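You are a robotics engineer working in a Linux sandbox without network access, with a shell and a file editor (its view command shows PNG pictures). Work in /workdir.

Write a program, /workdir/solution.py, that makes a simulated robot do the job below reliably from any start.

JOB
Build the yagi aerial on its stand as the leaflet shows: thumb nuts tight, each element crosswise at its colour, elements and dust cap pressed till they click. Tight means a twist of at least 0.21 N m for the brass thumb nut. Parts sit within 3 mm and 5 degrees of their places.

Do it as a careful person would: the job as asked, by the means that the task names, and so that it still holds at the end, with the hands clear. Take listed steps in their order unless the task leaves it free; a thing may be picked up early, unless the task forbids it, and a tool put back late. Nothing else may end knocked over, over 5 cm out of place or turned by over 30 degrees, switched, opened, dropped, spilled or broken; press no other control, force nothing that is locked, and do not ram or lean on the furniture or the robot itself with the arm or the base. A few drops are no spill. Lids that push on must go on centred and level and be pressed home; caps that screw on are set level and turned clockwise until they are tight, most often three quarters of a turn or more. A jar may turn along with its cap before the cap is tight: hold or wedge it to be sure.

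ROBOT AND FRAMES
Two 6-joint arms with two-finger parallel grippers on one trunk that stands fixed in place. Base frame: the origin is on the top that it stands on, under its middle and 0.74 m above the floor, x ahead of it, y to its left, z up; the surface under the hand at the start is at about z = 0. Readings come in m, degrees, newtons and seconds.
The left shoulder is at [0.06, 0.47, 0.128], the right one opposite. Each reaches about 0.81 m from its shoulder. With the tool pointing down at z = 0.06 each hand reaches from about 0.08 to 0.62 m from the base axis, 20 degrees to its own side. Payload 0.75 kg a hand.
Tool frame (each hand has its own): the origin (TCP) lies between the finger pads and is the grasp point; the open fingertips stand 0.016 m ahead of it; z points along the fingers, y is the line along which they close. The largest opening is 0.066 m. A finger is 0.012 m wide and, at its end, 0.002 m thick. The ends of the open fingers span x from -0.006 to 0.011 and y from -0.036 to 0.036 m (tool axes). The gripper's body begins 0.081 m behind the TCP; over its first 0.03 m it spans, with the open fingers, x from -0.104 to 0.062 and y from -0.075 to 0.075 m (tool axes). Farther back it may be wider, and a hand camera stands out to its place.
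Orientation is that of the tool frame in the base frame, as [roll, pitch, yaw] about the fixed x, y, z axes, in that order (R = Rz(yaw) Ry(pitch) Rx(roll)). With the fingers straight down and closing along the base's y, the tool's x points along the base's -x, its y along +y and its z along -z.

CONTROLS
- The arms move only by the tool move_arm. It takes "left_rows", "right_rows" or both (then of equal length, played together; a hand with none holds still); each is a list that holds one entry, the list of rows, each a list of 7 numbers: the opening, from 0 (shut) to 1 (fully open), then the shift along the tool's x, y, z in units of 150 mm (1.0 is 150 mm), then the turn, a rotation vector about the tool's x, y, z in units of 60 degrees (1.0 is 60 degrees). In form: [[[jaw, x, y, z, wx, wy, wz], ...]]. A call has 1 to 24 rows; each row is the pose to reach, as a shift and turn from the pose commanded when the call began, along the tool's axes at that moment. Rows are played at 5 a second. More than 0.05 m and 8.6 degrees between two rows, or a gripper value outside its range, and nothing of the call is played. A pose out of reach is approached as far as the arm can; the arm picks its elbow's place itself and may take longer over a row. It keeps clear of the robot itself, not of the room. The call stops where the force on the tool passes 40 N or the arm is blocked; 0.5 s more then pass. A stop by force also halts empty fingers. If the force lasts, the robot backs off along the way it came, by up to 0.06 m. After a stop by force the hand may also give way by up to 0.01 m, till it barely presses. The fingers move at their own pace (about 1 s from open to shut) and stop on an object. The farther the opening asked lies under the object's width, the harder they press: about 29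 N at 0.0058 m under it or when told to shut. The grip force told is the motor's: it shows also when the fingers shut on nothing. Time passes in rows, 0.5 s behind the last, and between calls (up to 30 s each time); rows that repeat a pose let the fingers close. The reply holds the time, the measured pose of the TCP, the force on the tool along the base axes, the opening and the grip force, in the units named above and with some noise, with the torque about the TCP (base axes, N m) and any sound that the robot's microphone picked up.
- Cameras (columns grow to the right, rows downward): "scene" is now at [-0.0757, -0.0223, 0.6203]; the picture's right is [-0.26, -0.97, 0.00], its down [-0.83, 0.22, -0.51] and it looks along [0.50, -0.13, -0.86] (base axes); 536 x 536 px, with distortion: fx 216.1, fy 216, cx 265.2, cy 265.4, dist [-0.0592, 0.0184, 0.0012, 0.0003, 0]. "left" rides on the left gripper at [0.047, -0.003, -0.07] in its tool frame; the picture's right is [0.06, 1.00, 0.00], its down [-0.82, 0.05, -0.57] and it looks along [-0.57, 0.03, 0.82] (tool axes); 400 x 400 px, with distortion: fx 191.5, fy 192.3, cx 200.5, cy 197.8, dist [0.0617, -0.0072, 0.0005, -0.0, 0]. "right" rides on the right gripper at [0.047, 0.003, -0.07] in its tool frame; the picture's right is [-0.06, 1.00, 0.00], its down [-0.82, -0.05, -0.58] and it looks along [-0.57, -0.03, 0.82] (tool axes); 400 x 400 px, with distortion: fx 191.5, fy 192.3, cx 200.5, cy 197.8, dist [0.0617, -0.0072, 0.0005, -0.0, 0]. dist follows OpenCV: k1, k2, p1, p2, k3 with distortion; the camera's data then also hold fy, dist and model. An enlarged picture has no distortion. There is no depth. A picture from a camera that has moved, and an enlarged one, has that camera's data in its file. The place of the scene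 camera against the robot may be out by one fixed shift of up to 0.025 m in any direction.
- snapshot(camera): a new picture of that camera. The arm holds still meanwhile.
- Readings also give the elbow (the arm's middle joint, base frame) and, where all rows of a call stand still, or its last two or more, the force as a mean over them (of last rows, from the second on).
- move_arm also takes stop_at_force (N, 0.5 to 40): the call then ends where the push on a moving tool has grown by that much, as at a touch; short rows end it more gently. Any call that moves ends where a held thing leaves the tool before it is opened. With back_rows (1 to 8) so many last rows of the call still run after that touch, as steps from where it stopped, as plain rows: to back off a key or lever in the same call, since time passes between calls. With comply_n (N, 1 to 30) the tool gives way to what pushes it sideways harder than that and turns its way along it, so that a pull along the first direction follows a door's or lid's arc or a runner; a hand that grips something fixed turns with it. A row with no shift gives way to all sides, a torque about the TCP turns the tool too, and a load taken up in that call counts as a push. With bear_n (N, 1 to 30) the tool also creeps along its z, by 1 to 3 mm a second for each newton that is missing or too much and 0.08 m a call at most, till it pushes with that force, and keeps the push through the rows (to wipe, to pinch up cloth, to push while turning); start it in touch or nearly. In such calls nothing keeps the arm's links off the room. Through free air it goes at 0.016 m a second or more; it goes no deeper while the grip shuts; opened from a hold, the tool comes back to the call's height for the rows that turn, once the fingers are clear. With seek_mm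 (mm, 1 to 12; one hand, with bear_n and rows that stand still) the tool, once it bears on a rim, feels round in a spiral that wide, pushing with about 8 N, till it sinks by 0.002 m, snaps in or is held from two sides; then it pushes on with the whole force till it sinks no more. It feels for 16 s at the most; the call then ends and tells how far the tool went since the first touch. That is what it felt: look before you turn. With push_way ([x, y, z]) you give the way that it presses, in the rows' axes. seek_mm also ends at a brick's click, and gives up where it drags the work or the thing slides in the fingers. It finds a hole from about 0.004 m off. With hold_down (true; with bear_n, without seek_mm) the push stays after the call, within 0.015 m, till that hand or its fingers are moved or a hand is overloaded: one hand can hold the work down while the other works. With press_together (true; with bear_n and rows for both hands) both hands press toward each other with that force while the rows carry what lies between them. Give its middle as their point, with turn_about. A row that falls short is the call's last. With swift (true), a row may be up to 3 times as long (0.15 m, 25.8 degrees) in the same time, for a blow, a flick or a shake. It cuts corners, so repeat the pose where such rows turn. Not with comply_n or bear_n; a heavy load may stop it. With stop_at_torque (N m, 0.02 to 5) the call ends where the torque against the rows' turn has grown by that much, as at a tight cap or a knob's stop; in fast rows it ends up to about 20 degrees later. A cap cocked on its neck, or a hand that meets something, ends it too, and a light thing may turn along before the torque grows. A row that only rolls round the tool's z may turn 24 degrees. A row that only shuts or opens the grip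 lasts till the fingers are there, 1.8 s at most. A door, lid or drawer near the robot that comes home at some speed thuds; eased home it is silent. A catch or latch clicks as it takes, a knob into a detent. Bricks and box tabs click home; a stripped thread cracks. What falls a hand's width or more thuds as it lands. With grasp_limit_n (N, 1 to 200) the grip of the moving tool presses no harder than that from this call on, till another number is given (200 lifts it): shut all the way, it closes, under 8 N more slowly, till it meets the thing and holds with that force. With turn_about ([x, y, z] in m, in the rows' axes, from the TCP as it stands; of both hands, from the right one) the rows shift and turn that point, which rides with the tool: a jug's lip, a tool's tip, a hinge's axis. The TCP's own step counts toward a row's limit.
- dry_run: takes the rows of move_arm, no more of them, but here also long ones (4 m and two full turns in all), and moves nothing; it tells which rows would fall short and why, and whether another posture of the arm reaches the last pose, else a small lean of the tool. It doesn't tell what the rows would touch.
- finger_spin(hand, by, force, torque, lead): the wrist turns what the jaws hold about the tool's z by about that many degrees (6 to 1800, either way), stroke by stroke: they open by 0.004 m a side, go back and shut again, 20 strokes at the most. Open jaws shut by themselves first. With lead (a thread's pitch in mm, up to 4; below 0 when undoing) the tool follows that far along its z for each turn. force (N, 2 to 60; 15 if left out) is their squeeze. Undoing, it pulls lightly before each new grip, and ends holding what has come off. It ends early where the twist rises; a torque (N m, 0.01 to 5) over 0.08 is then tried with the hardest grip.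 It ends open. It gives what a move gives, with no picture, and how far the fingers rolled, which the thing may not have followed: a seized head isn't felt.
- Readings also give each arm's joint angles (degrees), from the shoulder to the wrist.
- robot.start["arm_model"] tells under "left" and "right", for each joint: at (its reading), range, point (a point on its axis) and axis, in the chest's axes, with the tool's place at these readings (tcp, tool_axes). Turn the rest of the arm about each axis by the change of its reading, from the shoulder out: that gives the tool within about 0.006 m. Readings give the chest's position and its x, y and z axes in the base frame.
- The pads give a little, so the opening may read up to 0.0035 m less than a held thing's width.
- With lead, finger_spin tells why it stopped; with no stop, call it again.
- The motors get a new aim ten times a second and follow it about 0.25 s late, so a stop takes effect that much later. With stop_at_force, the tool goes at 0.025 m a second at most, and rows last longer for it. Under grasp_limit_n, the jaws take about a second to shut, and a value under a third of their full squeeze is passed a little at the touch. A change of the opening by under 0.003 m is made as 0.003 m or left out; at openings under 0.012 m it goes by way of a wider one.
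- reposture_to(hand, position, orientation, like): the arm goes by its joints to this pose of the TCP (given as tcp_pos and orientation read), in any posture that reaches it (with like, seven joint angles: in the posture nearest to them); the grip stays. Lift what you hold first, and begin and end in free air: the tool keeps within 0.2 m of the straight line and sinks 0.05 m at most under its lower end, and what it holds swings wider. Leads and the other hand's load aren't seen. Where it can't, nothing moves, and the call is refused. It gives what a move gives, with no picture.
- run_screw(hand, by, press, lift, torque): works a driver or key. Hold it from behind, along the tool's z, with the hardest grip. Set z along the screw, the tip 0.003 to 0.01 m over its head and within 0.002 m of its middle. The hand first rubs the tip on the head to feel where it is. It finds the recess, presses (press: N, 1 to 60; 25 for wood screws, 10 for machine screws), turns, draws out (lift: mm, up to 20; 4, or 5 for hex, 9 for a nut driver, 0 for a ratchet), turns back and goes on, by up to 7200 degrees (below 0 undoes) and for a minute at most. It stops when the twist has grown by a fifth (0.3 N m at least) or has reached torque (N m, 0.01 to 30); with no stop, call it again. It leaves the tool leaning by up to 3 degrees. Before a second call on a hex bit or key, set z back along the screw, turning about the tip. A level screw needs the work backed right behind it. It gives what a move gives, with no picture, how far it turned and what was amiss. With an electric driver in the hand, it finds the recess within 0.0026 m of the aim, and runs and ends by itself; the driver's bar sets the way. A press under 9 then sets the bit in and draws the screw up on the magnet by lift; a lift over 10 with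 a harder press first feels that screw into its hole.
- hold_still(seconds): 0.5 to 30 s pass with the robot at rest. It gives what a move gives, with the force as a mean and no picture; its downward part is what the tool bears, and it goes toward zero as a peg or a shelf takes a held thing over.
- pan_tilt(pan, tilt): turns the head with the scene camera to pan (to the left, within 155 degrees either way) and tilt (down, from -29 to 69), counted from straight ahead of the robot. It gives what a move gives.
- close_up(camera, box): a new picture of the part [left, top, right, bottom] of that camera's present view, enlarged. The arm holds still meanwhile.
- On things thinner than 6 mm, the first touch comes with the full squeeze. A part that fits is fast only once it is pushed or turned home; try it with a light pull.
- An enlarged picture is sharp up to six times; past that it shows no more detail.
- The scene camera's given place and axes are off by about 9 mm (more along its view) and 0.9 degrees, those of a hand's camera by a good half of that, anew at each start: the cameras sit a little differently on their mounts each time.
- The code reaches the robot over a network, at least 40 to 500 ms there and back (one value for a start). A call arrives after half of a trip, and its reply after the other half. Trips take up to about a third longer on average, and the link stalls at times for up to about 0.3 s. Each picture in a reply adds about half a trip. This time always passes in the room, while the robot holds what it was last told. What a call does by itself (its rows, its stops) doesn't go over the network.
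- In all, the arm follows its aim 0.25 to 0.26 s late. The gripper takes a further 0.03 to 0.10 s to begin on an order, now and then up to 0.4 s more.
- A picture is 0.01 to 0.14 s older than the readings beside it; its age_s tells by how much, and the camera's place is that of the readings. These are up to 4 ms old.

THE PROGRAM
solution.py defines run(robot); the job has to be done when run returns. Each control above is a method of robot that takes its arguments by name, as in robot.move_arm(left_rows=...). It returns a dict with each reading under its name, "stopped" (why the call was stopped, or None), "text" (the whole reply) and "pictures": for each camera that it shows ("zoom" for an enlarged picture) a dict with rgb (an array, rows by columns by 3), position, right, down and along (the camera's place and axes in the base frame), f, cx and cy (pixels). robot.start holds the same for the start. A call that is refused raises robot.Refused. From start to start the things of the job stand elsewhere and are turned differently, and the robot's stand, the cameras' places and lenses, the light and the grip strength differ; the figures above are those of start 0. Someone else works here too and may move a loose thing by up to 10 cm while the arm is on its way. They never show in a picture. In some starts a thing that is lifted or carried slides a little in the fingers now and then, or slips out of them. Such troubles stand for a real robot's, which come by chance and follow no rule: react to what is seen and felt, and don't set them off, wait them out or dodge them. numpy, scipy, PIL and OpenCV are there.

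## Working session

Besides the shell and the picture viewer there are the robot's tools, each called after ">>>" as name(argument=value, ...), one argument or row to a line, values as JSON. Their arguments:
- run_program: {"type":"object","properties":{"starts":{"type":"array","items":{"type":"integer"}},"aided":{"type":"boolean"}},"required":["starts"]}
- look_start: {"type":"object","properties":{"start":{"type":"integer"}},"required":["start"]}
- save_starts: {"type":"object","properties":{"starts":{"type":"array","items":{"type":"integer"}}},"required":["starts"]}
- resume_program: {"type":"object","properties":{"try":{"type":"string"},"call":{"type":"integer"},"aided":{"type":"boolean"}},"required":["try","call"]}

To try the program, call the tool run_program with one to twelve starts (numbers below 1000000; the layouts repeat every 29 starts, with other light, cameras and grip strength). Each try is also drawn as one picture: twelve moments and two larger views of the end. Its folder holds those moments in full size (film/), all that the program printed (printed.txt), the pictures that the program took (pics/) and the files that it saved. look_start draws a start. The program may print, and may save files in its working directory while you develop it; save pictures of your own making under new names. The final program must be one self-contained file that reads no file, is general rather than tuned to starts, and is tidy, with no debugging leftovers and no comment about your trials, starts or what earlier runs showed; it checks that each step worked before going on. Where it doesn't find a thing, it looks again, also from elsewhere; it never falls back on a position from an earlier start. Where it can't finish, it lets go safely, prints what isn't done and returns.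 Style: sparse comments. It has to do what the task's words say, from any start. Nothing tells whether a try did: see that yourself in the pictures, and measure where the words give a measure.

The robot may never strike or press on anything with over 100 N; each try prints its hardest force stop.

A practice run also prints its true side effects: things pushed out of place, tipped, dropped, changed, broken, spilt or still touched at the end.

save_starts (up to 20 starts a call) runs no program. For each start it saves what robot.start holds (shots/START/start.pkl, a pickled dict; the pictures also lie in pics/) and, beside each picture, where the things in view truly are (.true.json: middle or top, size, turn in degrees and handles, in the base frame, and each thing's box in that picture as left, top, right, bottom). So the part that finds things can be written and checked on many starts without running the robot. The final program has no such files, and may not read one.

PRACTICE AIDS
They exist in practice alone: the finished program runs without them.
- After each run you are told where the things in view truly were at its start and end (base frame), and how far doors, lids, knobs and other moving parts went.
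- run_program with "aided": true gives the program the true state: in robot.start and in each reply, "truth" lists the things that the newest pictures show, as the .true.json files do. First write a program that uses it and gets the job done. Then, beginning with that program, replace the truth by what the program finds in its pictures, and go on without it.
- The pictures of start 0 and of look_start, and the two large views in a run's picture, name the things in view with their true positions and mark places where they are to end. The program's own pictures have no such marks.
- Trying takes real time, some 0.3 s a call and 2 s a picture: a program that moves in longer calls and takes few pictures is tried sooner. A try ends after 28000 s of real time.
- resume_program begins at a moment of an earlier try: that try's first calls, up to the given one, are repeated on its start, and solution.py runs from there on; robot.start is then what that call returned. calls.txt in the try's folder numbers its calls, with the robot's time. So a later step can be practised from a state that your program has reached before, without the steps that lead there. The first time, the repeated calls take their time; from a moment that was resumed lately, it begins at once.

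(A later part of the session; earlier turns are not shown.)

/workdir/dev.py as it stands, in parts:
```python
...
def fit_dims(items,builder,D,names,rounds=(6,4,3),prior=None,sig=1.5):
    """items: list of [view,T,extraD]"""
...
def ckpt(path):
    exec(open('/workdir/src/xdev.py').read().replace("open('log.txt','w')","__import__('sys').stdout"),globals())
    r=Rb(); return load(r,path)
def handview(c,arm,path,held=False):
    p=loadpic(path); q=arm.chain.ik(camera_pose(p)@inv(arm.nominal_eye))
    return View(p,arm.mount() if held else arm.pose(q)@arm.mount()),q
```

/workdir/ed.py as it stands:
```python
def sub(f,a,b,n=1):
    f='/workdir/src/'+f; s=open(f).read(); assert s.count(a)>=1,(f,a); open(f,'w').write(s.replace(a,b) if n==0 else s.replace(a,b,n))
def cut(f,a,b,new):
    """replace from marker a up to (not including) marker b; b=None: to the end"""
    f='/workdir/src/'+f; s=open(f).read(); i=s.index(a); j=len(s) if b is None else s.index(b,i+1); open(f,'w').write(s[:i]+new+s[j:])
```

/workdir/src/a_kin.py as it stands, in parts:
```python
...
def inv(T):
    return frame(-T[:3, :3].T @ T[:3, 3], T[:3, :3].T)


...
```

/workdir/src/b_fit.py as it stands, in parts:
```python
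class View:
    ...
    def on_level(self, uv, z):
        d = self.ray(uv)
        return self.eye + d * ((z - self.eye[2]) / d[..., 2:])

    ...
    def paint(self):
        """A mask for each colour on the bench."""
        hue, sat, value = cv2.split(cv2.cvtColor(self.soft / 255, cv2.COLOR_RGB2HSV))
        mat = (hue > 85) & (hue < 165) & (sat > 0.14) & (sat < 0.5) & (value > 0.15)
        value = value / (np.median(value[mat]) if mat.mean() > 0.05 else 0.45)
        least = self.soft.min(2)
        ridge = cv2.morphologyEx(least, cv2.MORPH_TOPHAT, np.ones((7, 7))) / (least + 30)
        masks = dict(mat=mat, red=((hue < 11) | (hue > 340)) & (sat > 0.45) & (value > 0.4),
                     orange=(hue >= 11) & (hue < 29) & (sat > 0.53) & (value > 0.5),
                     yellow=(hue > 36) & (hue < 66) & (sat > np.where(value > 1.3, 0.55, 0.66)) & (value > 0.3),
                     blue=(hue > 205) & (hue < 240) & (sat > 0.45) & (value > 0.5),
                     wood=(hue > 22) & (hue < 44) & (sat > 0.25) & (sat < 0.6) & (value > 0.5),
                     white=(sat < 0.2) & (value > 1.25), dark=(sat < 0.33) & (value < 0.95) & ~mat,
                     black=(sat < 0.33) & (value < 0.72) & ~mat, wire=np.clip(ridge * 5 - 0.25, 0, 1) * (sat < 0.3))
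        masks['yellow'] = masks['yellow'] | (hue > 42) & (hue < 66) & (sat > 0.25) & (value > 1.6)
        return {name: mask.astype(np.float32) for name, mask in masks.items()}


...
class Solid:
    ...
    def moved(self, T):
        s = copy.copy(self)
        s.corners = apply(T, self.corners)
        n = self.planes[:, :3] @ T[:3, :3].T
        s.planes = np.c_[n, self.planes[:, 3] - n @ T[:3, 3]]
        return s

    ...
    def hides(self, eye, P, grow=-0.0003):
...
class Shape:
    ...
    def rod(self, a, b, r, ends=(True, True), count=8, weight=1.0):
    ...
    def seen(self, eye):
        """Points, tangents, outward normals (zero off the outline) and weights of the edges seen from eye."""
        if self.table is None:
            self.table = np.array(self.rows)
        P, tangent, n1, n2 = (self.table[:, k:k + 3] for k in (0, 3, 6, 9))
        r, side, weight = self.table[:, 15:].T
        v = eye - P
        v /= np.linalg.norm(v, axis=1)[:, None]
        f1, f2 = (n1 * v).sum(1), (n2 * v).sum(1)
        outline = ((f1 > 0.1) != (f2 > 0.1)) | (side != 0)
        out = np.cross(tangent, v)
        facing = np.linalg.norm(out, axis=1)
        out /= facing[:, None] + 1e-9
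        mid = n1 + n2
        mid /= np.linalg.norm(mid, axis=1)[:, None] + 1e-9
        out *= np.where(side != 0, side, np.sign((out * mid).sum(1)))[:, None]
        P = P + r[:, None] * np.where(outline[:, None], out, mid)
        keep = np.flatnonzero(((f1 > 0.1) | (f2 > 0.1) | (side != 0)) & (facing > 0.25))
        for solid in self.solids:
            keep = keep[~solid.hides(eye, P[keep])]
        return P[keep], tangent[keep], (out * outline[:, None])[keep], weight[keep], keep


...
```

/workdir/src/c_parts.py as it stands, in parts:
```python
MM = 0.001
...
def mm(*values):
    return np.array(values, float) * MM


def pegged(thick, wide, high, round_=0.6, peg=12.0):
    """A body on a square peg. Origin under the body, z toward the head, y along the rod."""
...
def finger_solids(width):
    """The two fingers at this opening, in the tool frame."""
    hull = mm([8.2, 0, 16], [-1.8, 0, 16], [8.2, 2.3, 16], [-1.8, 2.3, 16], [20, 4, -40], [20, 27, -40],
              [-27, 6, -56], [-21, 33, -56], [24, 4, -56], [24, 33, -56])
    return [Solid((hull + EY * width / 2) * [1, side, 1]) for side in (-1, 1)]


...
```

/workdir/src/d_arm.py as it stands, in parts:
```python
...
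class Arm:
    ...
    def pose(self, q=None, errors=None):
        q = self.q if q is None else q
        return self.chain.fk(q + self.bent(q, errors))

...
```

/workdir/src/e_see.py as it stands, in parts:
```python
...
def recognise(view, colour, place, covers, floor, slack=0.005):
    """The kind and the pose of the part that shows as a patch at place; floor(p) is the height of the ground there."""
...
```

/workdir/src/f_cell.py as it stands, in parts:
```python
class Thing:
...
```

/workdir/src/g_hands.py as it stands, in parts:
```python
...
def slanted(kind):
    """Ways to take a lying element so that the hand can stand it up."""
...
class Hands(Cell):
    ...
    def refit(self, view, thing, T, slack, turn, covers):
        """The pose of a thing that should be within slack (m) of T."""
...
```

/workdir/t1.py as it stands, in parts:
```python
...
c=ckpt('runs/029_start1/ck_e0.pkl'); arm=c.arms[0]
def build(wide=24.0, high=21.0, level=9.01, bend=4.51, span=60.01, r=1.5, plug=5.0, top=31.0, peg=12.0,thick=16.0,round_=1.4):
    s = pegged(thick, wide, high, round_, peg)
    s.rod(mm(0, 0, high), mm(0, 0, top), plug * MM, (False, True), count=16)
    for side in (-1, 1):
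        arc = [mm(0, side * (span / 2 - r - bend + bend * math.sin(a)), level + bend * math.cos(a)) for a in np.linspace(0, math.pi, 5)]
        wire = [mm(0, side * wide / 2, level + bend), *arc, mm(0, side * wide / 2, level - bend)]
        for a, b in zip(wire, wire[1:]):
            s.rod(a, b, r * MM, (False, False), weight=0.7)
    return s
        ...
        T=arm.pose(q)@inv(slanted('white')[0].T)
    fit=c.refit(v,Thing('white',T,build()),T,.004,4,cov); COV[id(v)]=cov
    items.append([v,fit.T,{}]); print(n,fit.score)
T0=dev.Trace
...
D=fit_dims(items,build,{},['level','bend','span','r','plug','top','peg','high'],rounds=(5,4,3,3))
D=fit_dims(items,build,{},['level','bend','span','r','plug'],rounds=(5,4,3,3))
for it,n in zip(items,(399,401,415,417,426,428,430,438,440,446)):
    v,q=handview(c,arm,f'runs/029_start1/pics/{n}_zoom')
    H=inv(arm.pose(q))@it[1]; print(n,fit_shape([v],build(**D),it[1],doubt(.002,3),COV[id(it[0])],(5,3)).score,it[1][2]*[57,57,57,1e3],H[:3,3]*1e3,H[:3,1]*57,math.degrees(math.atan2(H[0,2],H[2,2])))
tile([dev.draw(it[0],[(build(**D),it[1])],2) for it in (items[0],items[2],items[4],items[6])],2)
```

View /workdir/v/a.png

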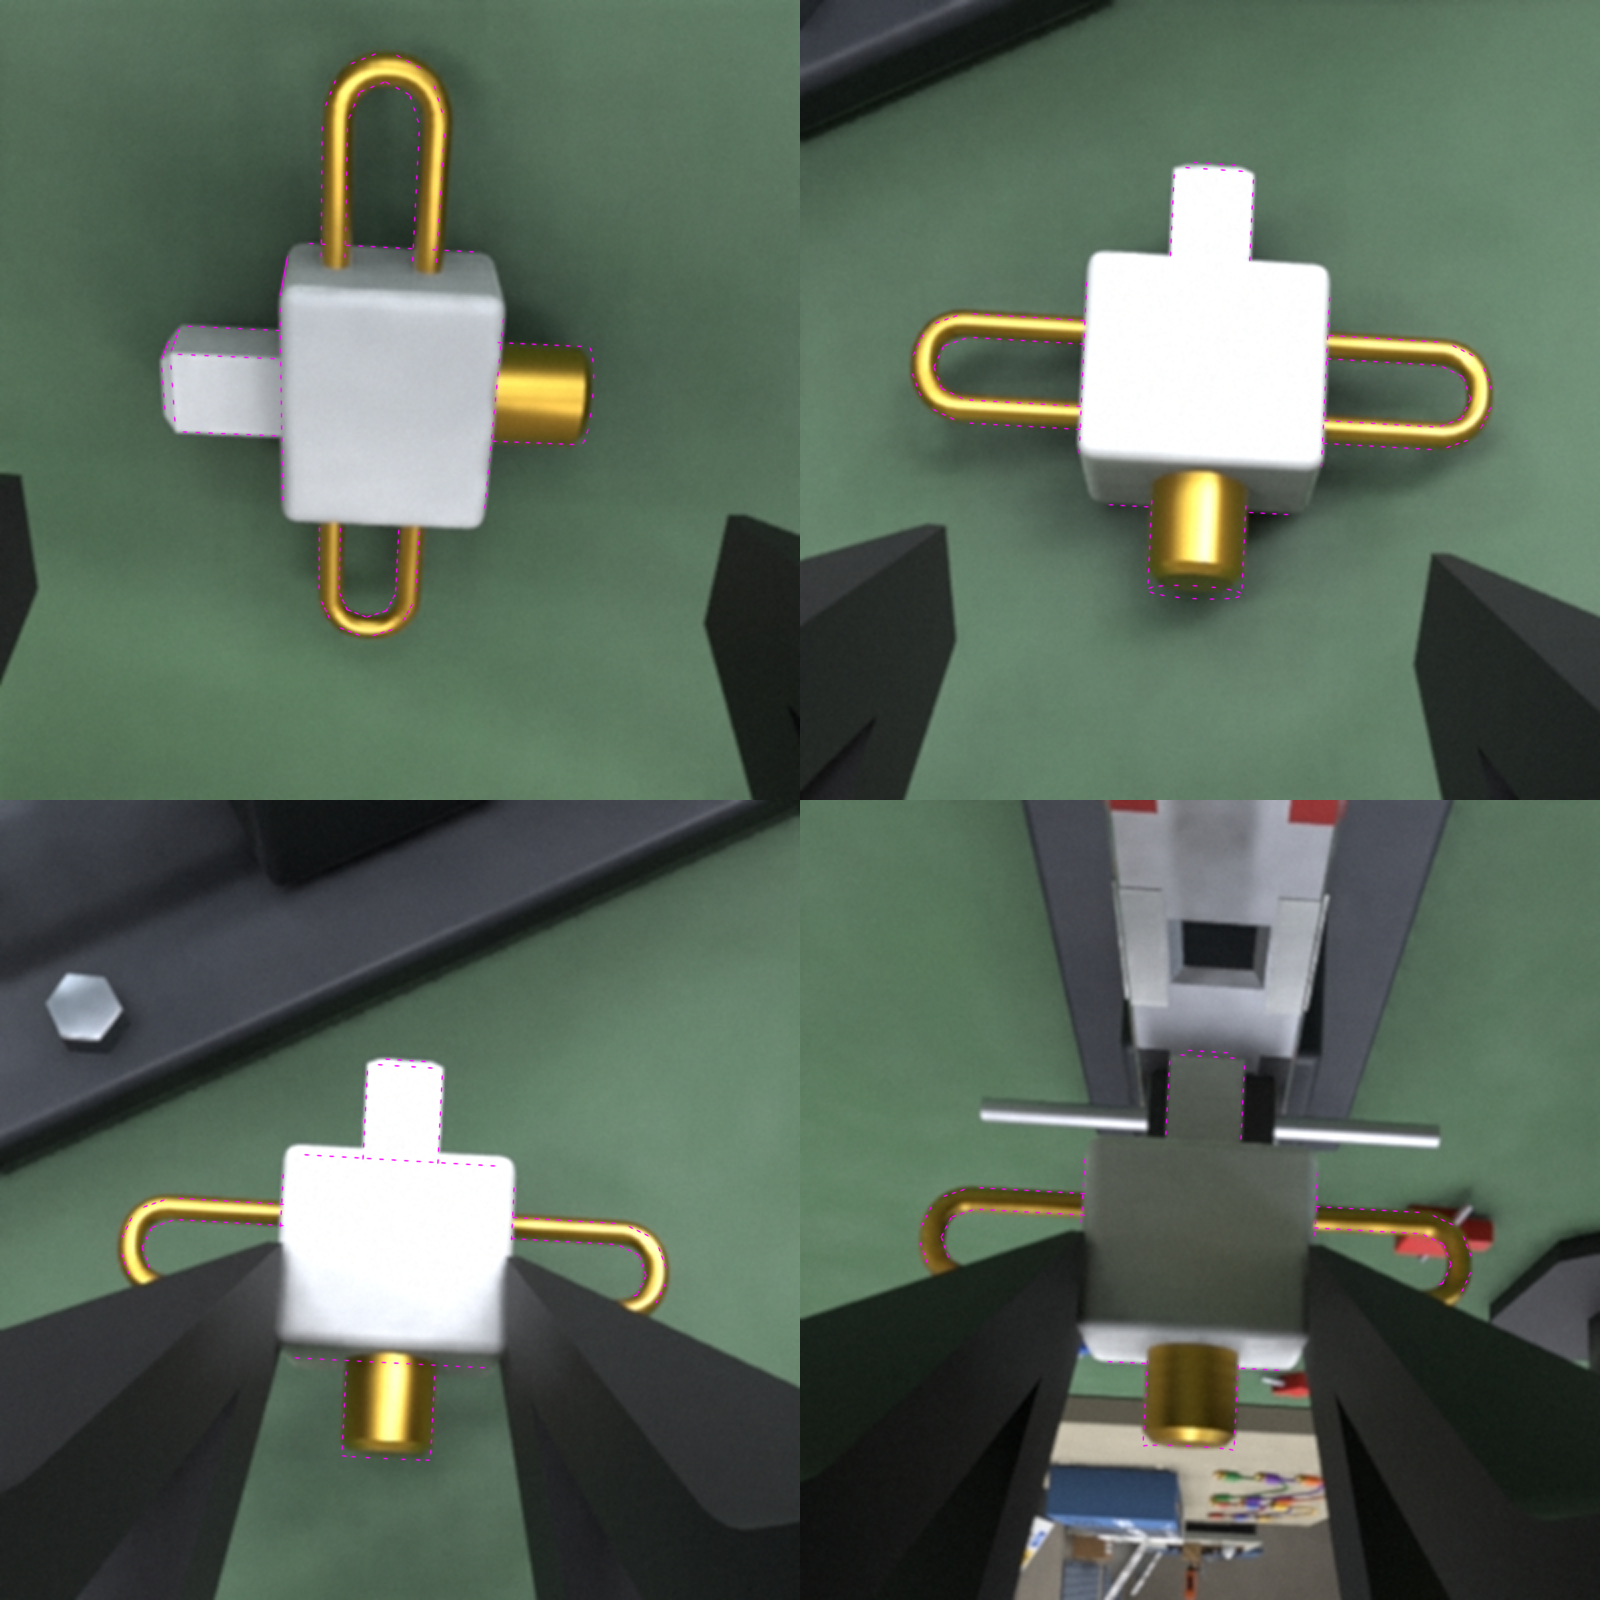

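```bash
cd /workdir; python3 - <<'E'
from ed import *
sub('b_fit.py',"keep = keep[~solid.hides(eye, P[keep])]\n        return P[keep], tangent","keep = keep[~solid.hides(eye, P[keep], -0.0005)]\n        return P[keep], tangent")
sub('b_fit.py',"""        return {name: mask""","""        masks['dipole'] = masks['white'] | (hue > 30) & (hue < 70) & (sat > 0.5)
        return {name: mask""")
E
python3 - <<'E'
s=open('/workdir/t1.py').read()
s=s.replace("r=1.5, plug=5.0, top=31.0","r=1.15, plug=4.9, top=30.0").replace("span=60.01","span=60.6").replace("fit=c.refit(v,Thing('white',T,build()),T,.004,4,cov)","fit=c.refit(v,Thing('dipole',T,build()),T,.004,4,cov)")
s=s.replace("D=fit_dims(items,build,{},['level','bend','span','r','plug'],rounds=(5,4,3,3))\n","D={}\n").replace("COV[id(it[0])],(5,3))","COV[id(it[0])],(5,3),v.paint['dipole'])")
s=s.replace("items.append([v,fit.T,{}]); print(n,fit.score)","items.append([v,fit.T,{}]); H=inv(arm.pose(q))@fit.T; print(n,fit.score,fit.T[2]*[57,57,57,1e3],H[:3,3]*1e3,H[:3,1]*57,math.degrees(math.atan2(H[0,2],H[2,2])))")
open('/workdir/t1.py','w').write(s)
E
python3 t1.py
cat > t2.py <<'E'
from dev import *
import dev
c=ckpt('runs/029_start1/ck_e0.pkl')
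for rd in (0.8,1.1,1.4):
  def build(span=54.01,wide=18,high=21,level=5,peg=12,r=1.5,thick=12):
    s = pegged(thick, wide, high, rd, peg=peg)
    for side in (-1, 1):
        s.rod(mm(0, side * wide / 2, level), mm(0, side * span / 2, level), r * MM, (False, True), weight=0.6,count=16)
    return s
  items=[];COV={}
  for k,n,kind in ((0,357,'black'),(0,359,'black'),(0,367,'black'),(0,370,'black'),(0,372,'black'),(0,479,'red'),(0,481,'red'),(0,490,'red'),(0,492,'red'),(0,494,'red'),(1,537,'red'),(1,539,'red'),(1,541,'red')):
    arm=c.arms[k]; f=f'runs/029_start1/pics/{n}_zoom'
    if not os.path.exists(f+'.png'): print('no',n); continue
    v,q=handview(c,arm,f); ex=dict(span=66.01 if kind=='black' else 54.01)
    T=arm.pose(q)@inv(slanted(kind)[0].T); held=n not in(357,359,479,481)
    cov=[s.moved(arm.pose(q)) for s in finger_solids(.017 if held else .032)]
    if not held: T=recognise(v,kind,v.on_level((200,200),.01),cov,lambda p:0.0)[1].T
    fit=c.refit(v,Thing(kind,T,build(**ex)),T,.004,4,cov); COV[id(v)]=cov
    fit=c.refit(v,Thing(kind,T,build(**ex)),fit.T,.004,4,cov)
    items.append([v,fit.T,ex]); H=inv(arm.pose(q))@fit.T; print(rd,n,round(fit.score,2),fit.T[2]*[57,57,57,1e3],H[:3,3]*1e3,H[:3,1]*57,round(math.degrees(math.atan2(H[0,2],H[2,2])),1))
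E
ls runs/029_start1/pics | grep zoom.png | tr -d '_zom.png' | tr '\n' ' '; python3 t2.py
```

```text
399 0.6711978716914103 [-56.94  -2.61  -0.2   10.34] [  5.64 -10.26  48.03] [57.   -0.07  0.28] 1.6306877841017957
401 0.6720929611713748 [-56.92  -3.09  -0.16  10.46] [ 3.15 -9.69 32.19] [57.   -0.22  0.62] 18.608637167161373
415 0.5647320381511404 [-56.99  -0.1    1.11   8.47] [15.3   0.33 61.29] [-0.16 57.    0.31] -130.82579646339397
417 0.5478335494782979 [-56.98  -0.07   1.34   8.34] [12.92  0.07 43.99] [-0.23 57.    0.13] -133.41366906753635
426 0.5794022351018687 [-56.94  -0.02   2.62  38.25] [11.26  0.28 27.85] [-0.07 57.   -0.11] -132.95220832760685
428 0.693589293554537 [ 3.19 -0.02 56.91 95.76] [11.24  0.24 28.14] [-0.13 57.    0.1 ] -134.34076889390437
430 0.6721896869115597 [ 0.73 -0.42 56.99 86.55] [11.11  0.28 28.18] [-0.09 57.   -0.01] -134.9414893696652
438 0.6746688511876897 [ 0.52 -0.76 56.99 85.92] [11.04  0.28 28.21] [-0.27 57.    0.12] -135.2208585055904
440 0.6408915305272911 [ 0.68 -0.14 57.   83.  ] [11.14  0.27 28.21] [-0.24 57.    0.22] -134.7337670195366
446 0.670652354415334 [ 1.07 -0.22 56.99 85.14] [11.09  0.24 28.18] [-0.06 57.   -0.03] -134.96021857705605
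{'level': (9.24, 0.03), 'bend': (4.5, 0.02), 'span': (60.13, 0.08), 'r': (0.92, 0.01), 'plug': (4.88, 0.02), 'top': (29.98, 0.05), 'peg': (12.1, 0.04), 'high': (20.95, 0.04)}
399 0.6747870953776597 [-56.94  -2.47  -0.56  10.46] [  5.7  -10.28  47.91] [57.   -0.01  0.13] 0.07298355169726918
401 0.6729357675762893 [-56.93  -2.89  -0.26  10.63] [ 3.23 -9.7  32.02] [57.   -0.24  0.43] 18.285513603893566
415 0.5692615215967428 [-57.    -0.03  -0.31   9.28] [15.88  0.32 60.73] [-0.06 57.    0.31] -129.39358128344662
417 0.5495115299389081 [-57.    -0.11  -0.09   8.98] [13.46  0.05 43.61] [-0.2  57.    0.23] -131.98239369791213
426 0.46310881052766867 [-56.98   0.12   1.34  39.02] [11.82  0.31 27.31] [-0.05 57.   -0.27] -131.6563162915586
428 0.5848440659645742 [ 2.73 -0.03 56.93 95.76] [11.57  0.26 27.75] [ 0.08 57.   -0.13] -133.87400937752918
430 0.5716162755696171 [-0.17 -0.51 57.   86.56] [11.67  0.27 27.59] [ 0.01 57.    0.01] -134.03179885003857
438 0.5732266580176644 [-0.74 -0.84 56.99 85.9 ] [11.6   0.26 27.68] [ 0.03 57.   -0.08] -133.95344224442022
440 0.5492254780942049 [-0.1  -0.6  57.   82.96] [11.46  0.1  27.93] [-0.85 56.97  1.5 ] -133.9291807611002
446 0.5654281645612583 [ 0.11 -0.09 57.   85.17] [11.75  0.32 27.45] [ 0.47 56.99 -0.76] -133.9989410415919
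342 343 344 345 348 349 352 353 355 357 359 366 370 372 380 382 384 389 393 397 399 401 406 408 415 417 426 428 430 436 438 440 444 446 448 456 460 464 466 473 475 482 484 490 492 494 499 501 503 510 513 520 522 524 537 539 541 544 546 548 552 554 556 560 0.8 357 0.64 [-56.96  -0.73   1.95   4.9 ] [11.07 -0.37 60.4 ] [-1.14 56.97  1.57] -132.3
0.8 359 0.65 [-56.97  -0.72   1.71   4.9 ] [13.3   0.31 44.1 ] [-0.14 57.    0.1 ] -135.4
no 367
0.8 370 0.79 [ 4.84  0.12 56.79 93.61] [13.12  0.13 23.42] [ 0.13 57.    0.42] -133.6
0.8 372 0.71 [ 3.62  0.41 56.88 79.65] [13.26  0.2  23.02] [ 0.23 57.    0.24] -134.2
no 479
no 481
0.8 490 0.68 [-56.89  -0.2    3.5   34.98] [10.76  0.13 23.94] [-0.08 57.    0.45] -138.4
0.8 492 0.8 [ 4.28 -0.15 56.84 94.05] [11.14  0.13 23.52] [-0.02 57.    0.59] -136.2
0.8 494 0.79 [ 1.51 -0.29 56.98 84.58] [11.17  0.12 23.46] [ 0.15 57.    0.32] -136.3
0.8 537 0.76 [-53.23  16.89  11.42  39.49] [13.77  0.2  22.64] [-0.12 57.    0.04] -129.6
0.8 539 0.75 [ 1.14 -0.03 56.99 92.43] [13.61  0.08 23.  ] [ 0.15 57.    0.09] -131.8
0.8 541 0.77 [-0.54  0.09 57.   83.76] [13.67  0.11 22.94] [ 0.19 57.   -0.08] -131.6
1.1 357 0.64 [-56.96  -0.67   1.99   5.44] [11.26 -0.35 59.84] [-1.11 56.97  1.52] -132.4
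1.1 359 0.65 [-56.97  -0.61   1.74   5.5 ] [13.53  0.33 43.48] [-0.11 57.   -0.02] -135.4
no 367
1.1 370 0.8 [ 4.81  0.15 56.8  93.68] [13.22  0.14 23.16] [ 0.18 57.    0.32] -133.5
1.1 372 0.72 [ 3.31  0.46 56.9  79.67] [13.31  0.19 22.92] [ 0.29 57.    0.08] -133.9
no 479
no 481
1.1 490 0.68 [-56.91  -0.21   3.17  35.51] [11.05  0.14 23.47] [-0.15 57.    0.38] -138.1
1.1 492 0.81 [ 4.22 -0.13 56.84 94.12] [11.22  0.14 23.32] [ 0.   57.    0.54] -136.1
1.1 494 0.8 [ 1.39 -0.35 56.98 84.65] [11.24  0.13 23.29] [ 0.1  57.    0.45] -136.2
1.1 537 0.75 [-53.19  16.99  11.44  39.71] [13.86  0.21 22.43] [-0.09 57.   -0.06] -129.6
1.1 539 0.75 [ 1.06  0.05 56.99 92.5 ] [13.68  0.09 22.8 ] [ 0.18 57.   -0.06] -131.7
1.1 541 0.79 [-0.72  0.16 57.   83.82] [13.73  0.12 22.79] [ 0.23 57.   -0.23] -131.4
1.4 357 0.63 [-56.97  -0.66   1.73   5.91] [11.46 -0.34 59.39] [-1.11 56.97  1.51] -132.1
1.4 359 0.64 [-56.98  -0.59   1.47   5.98] [13.74  0.34 43.02] [-0.11 57.   -0.05] -135.1
no 367
1.4 370 0.81 [ 4.68  0.17 56.81 93.74] [13.31  0.15 22.97] [ 0.22 57.    0.23] -133.4
1.4 372 0.74 [ 3.09  0.42 56.91 79.7 ] [13.34  0.2  22.84] [ 0.25 57.    0.2 ] -133.7
no 479
no 481
1.4 490 0.68 [-56.92  -0.26   2.96  35.88] [11.24  0.14 23.15] [-0.24 57.    0.37] -137.9
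1.4 492 0.82 [ 4.19 -0.13 56.85 94.19] [11.3   0.14 23.12] [ 0.02 57.    0.51] -136.1
1.4 494 0.81 [ 1.3  -0.33 56.98 84.73] [11.32  0.14 23.11] [ 0.12 57.    0.39] -136.1
1.4 537 0.74 [-53.18  17.09  11.34  39.87] [13.92  0.22 22.27] [-0.07 57.   -0.18] -129.5
1.4 539 0.76 [ 0.93  0.1  56.99 92.56] [13.74  0.1  22.65] [ 0.21 57.   -0.18] -131.6
1.4 541 0.81 [-0.85  0.21 56.99 83.88] [13.77  0.12 22.65] [ 0.26 57.   -0.34] -131.2
```

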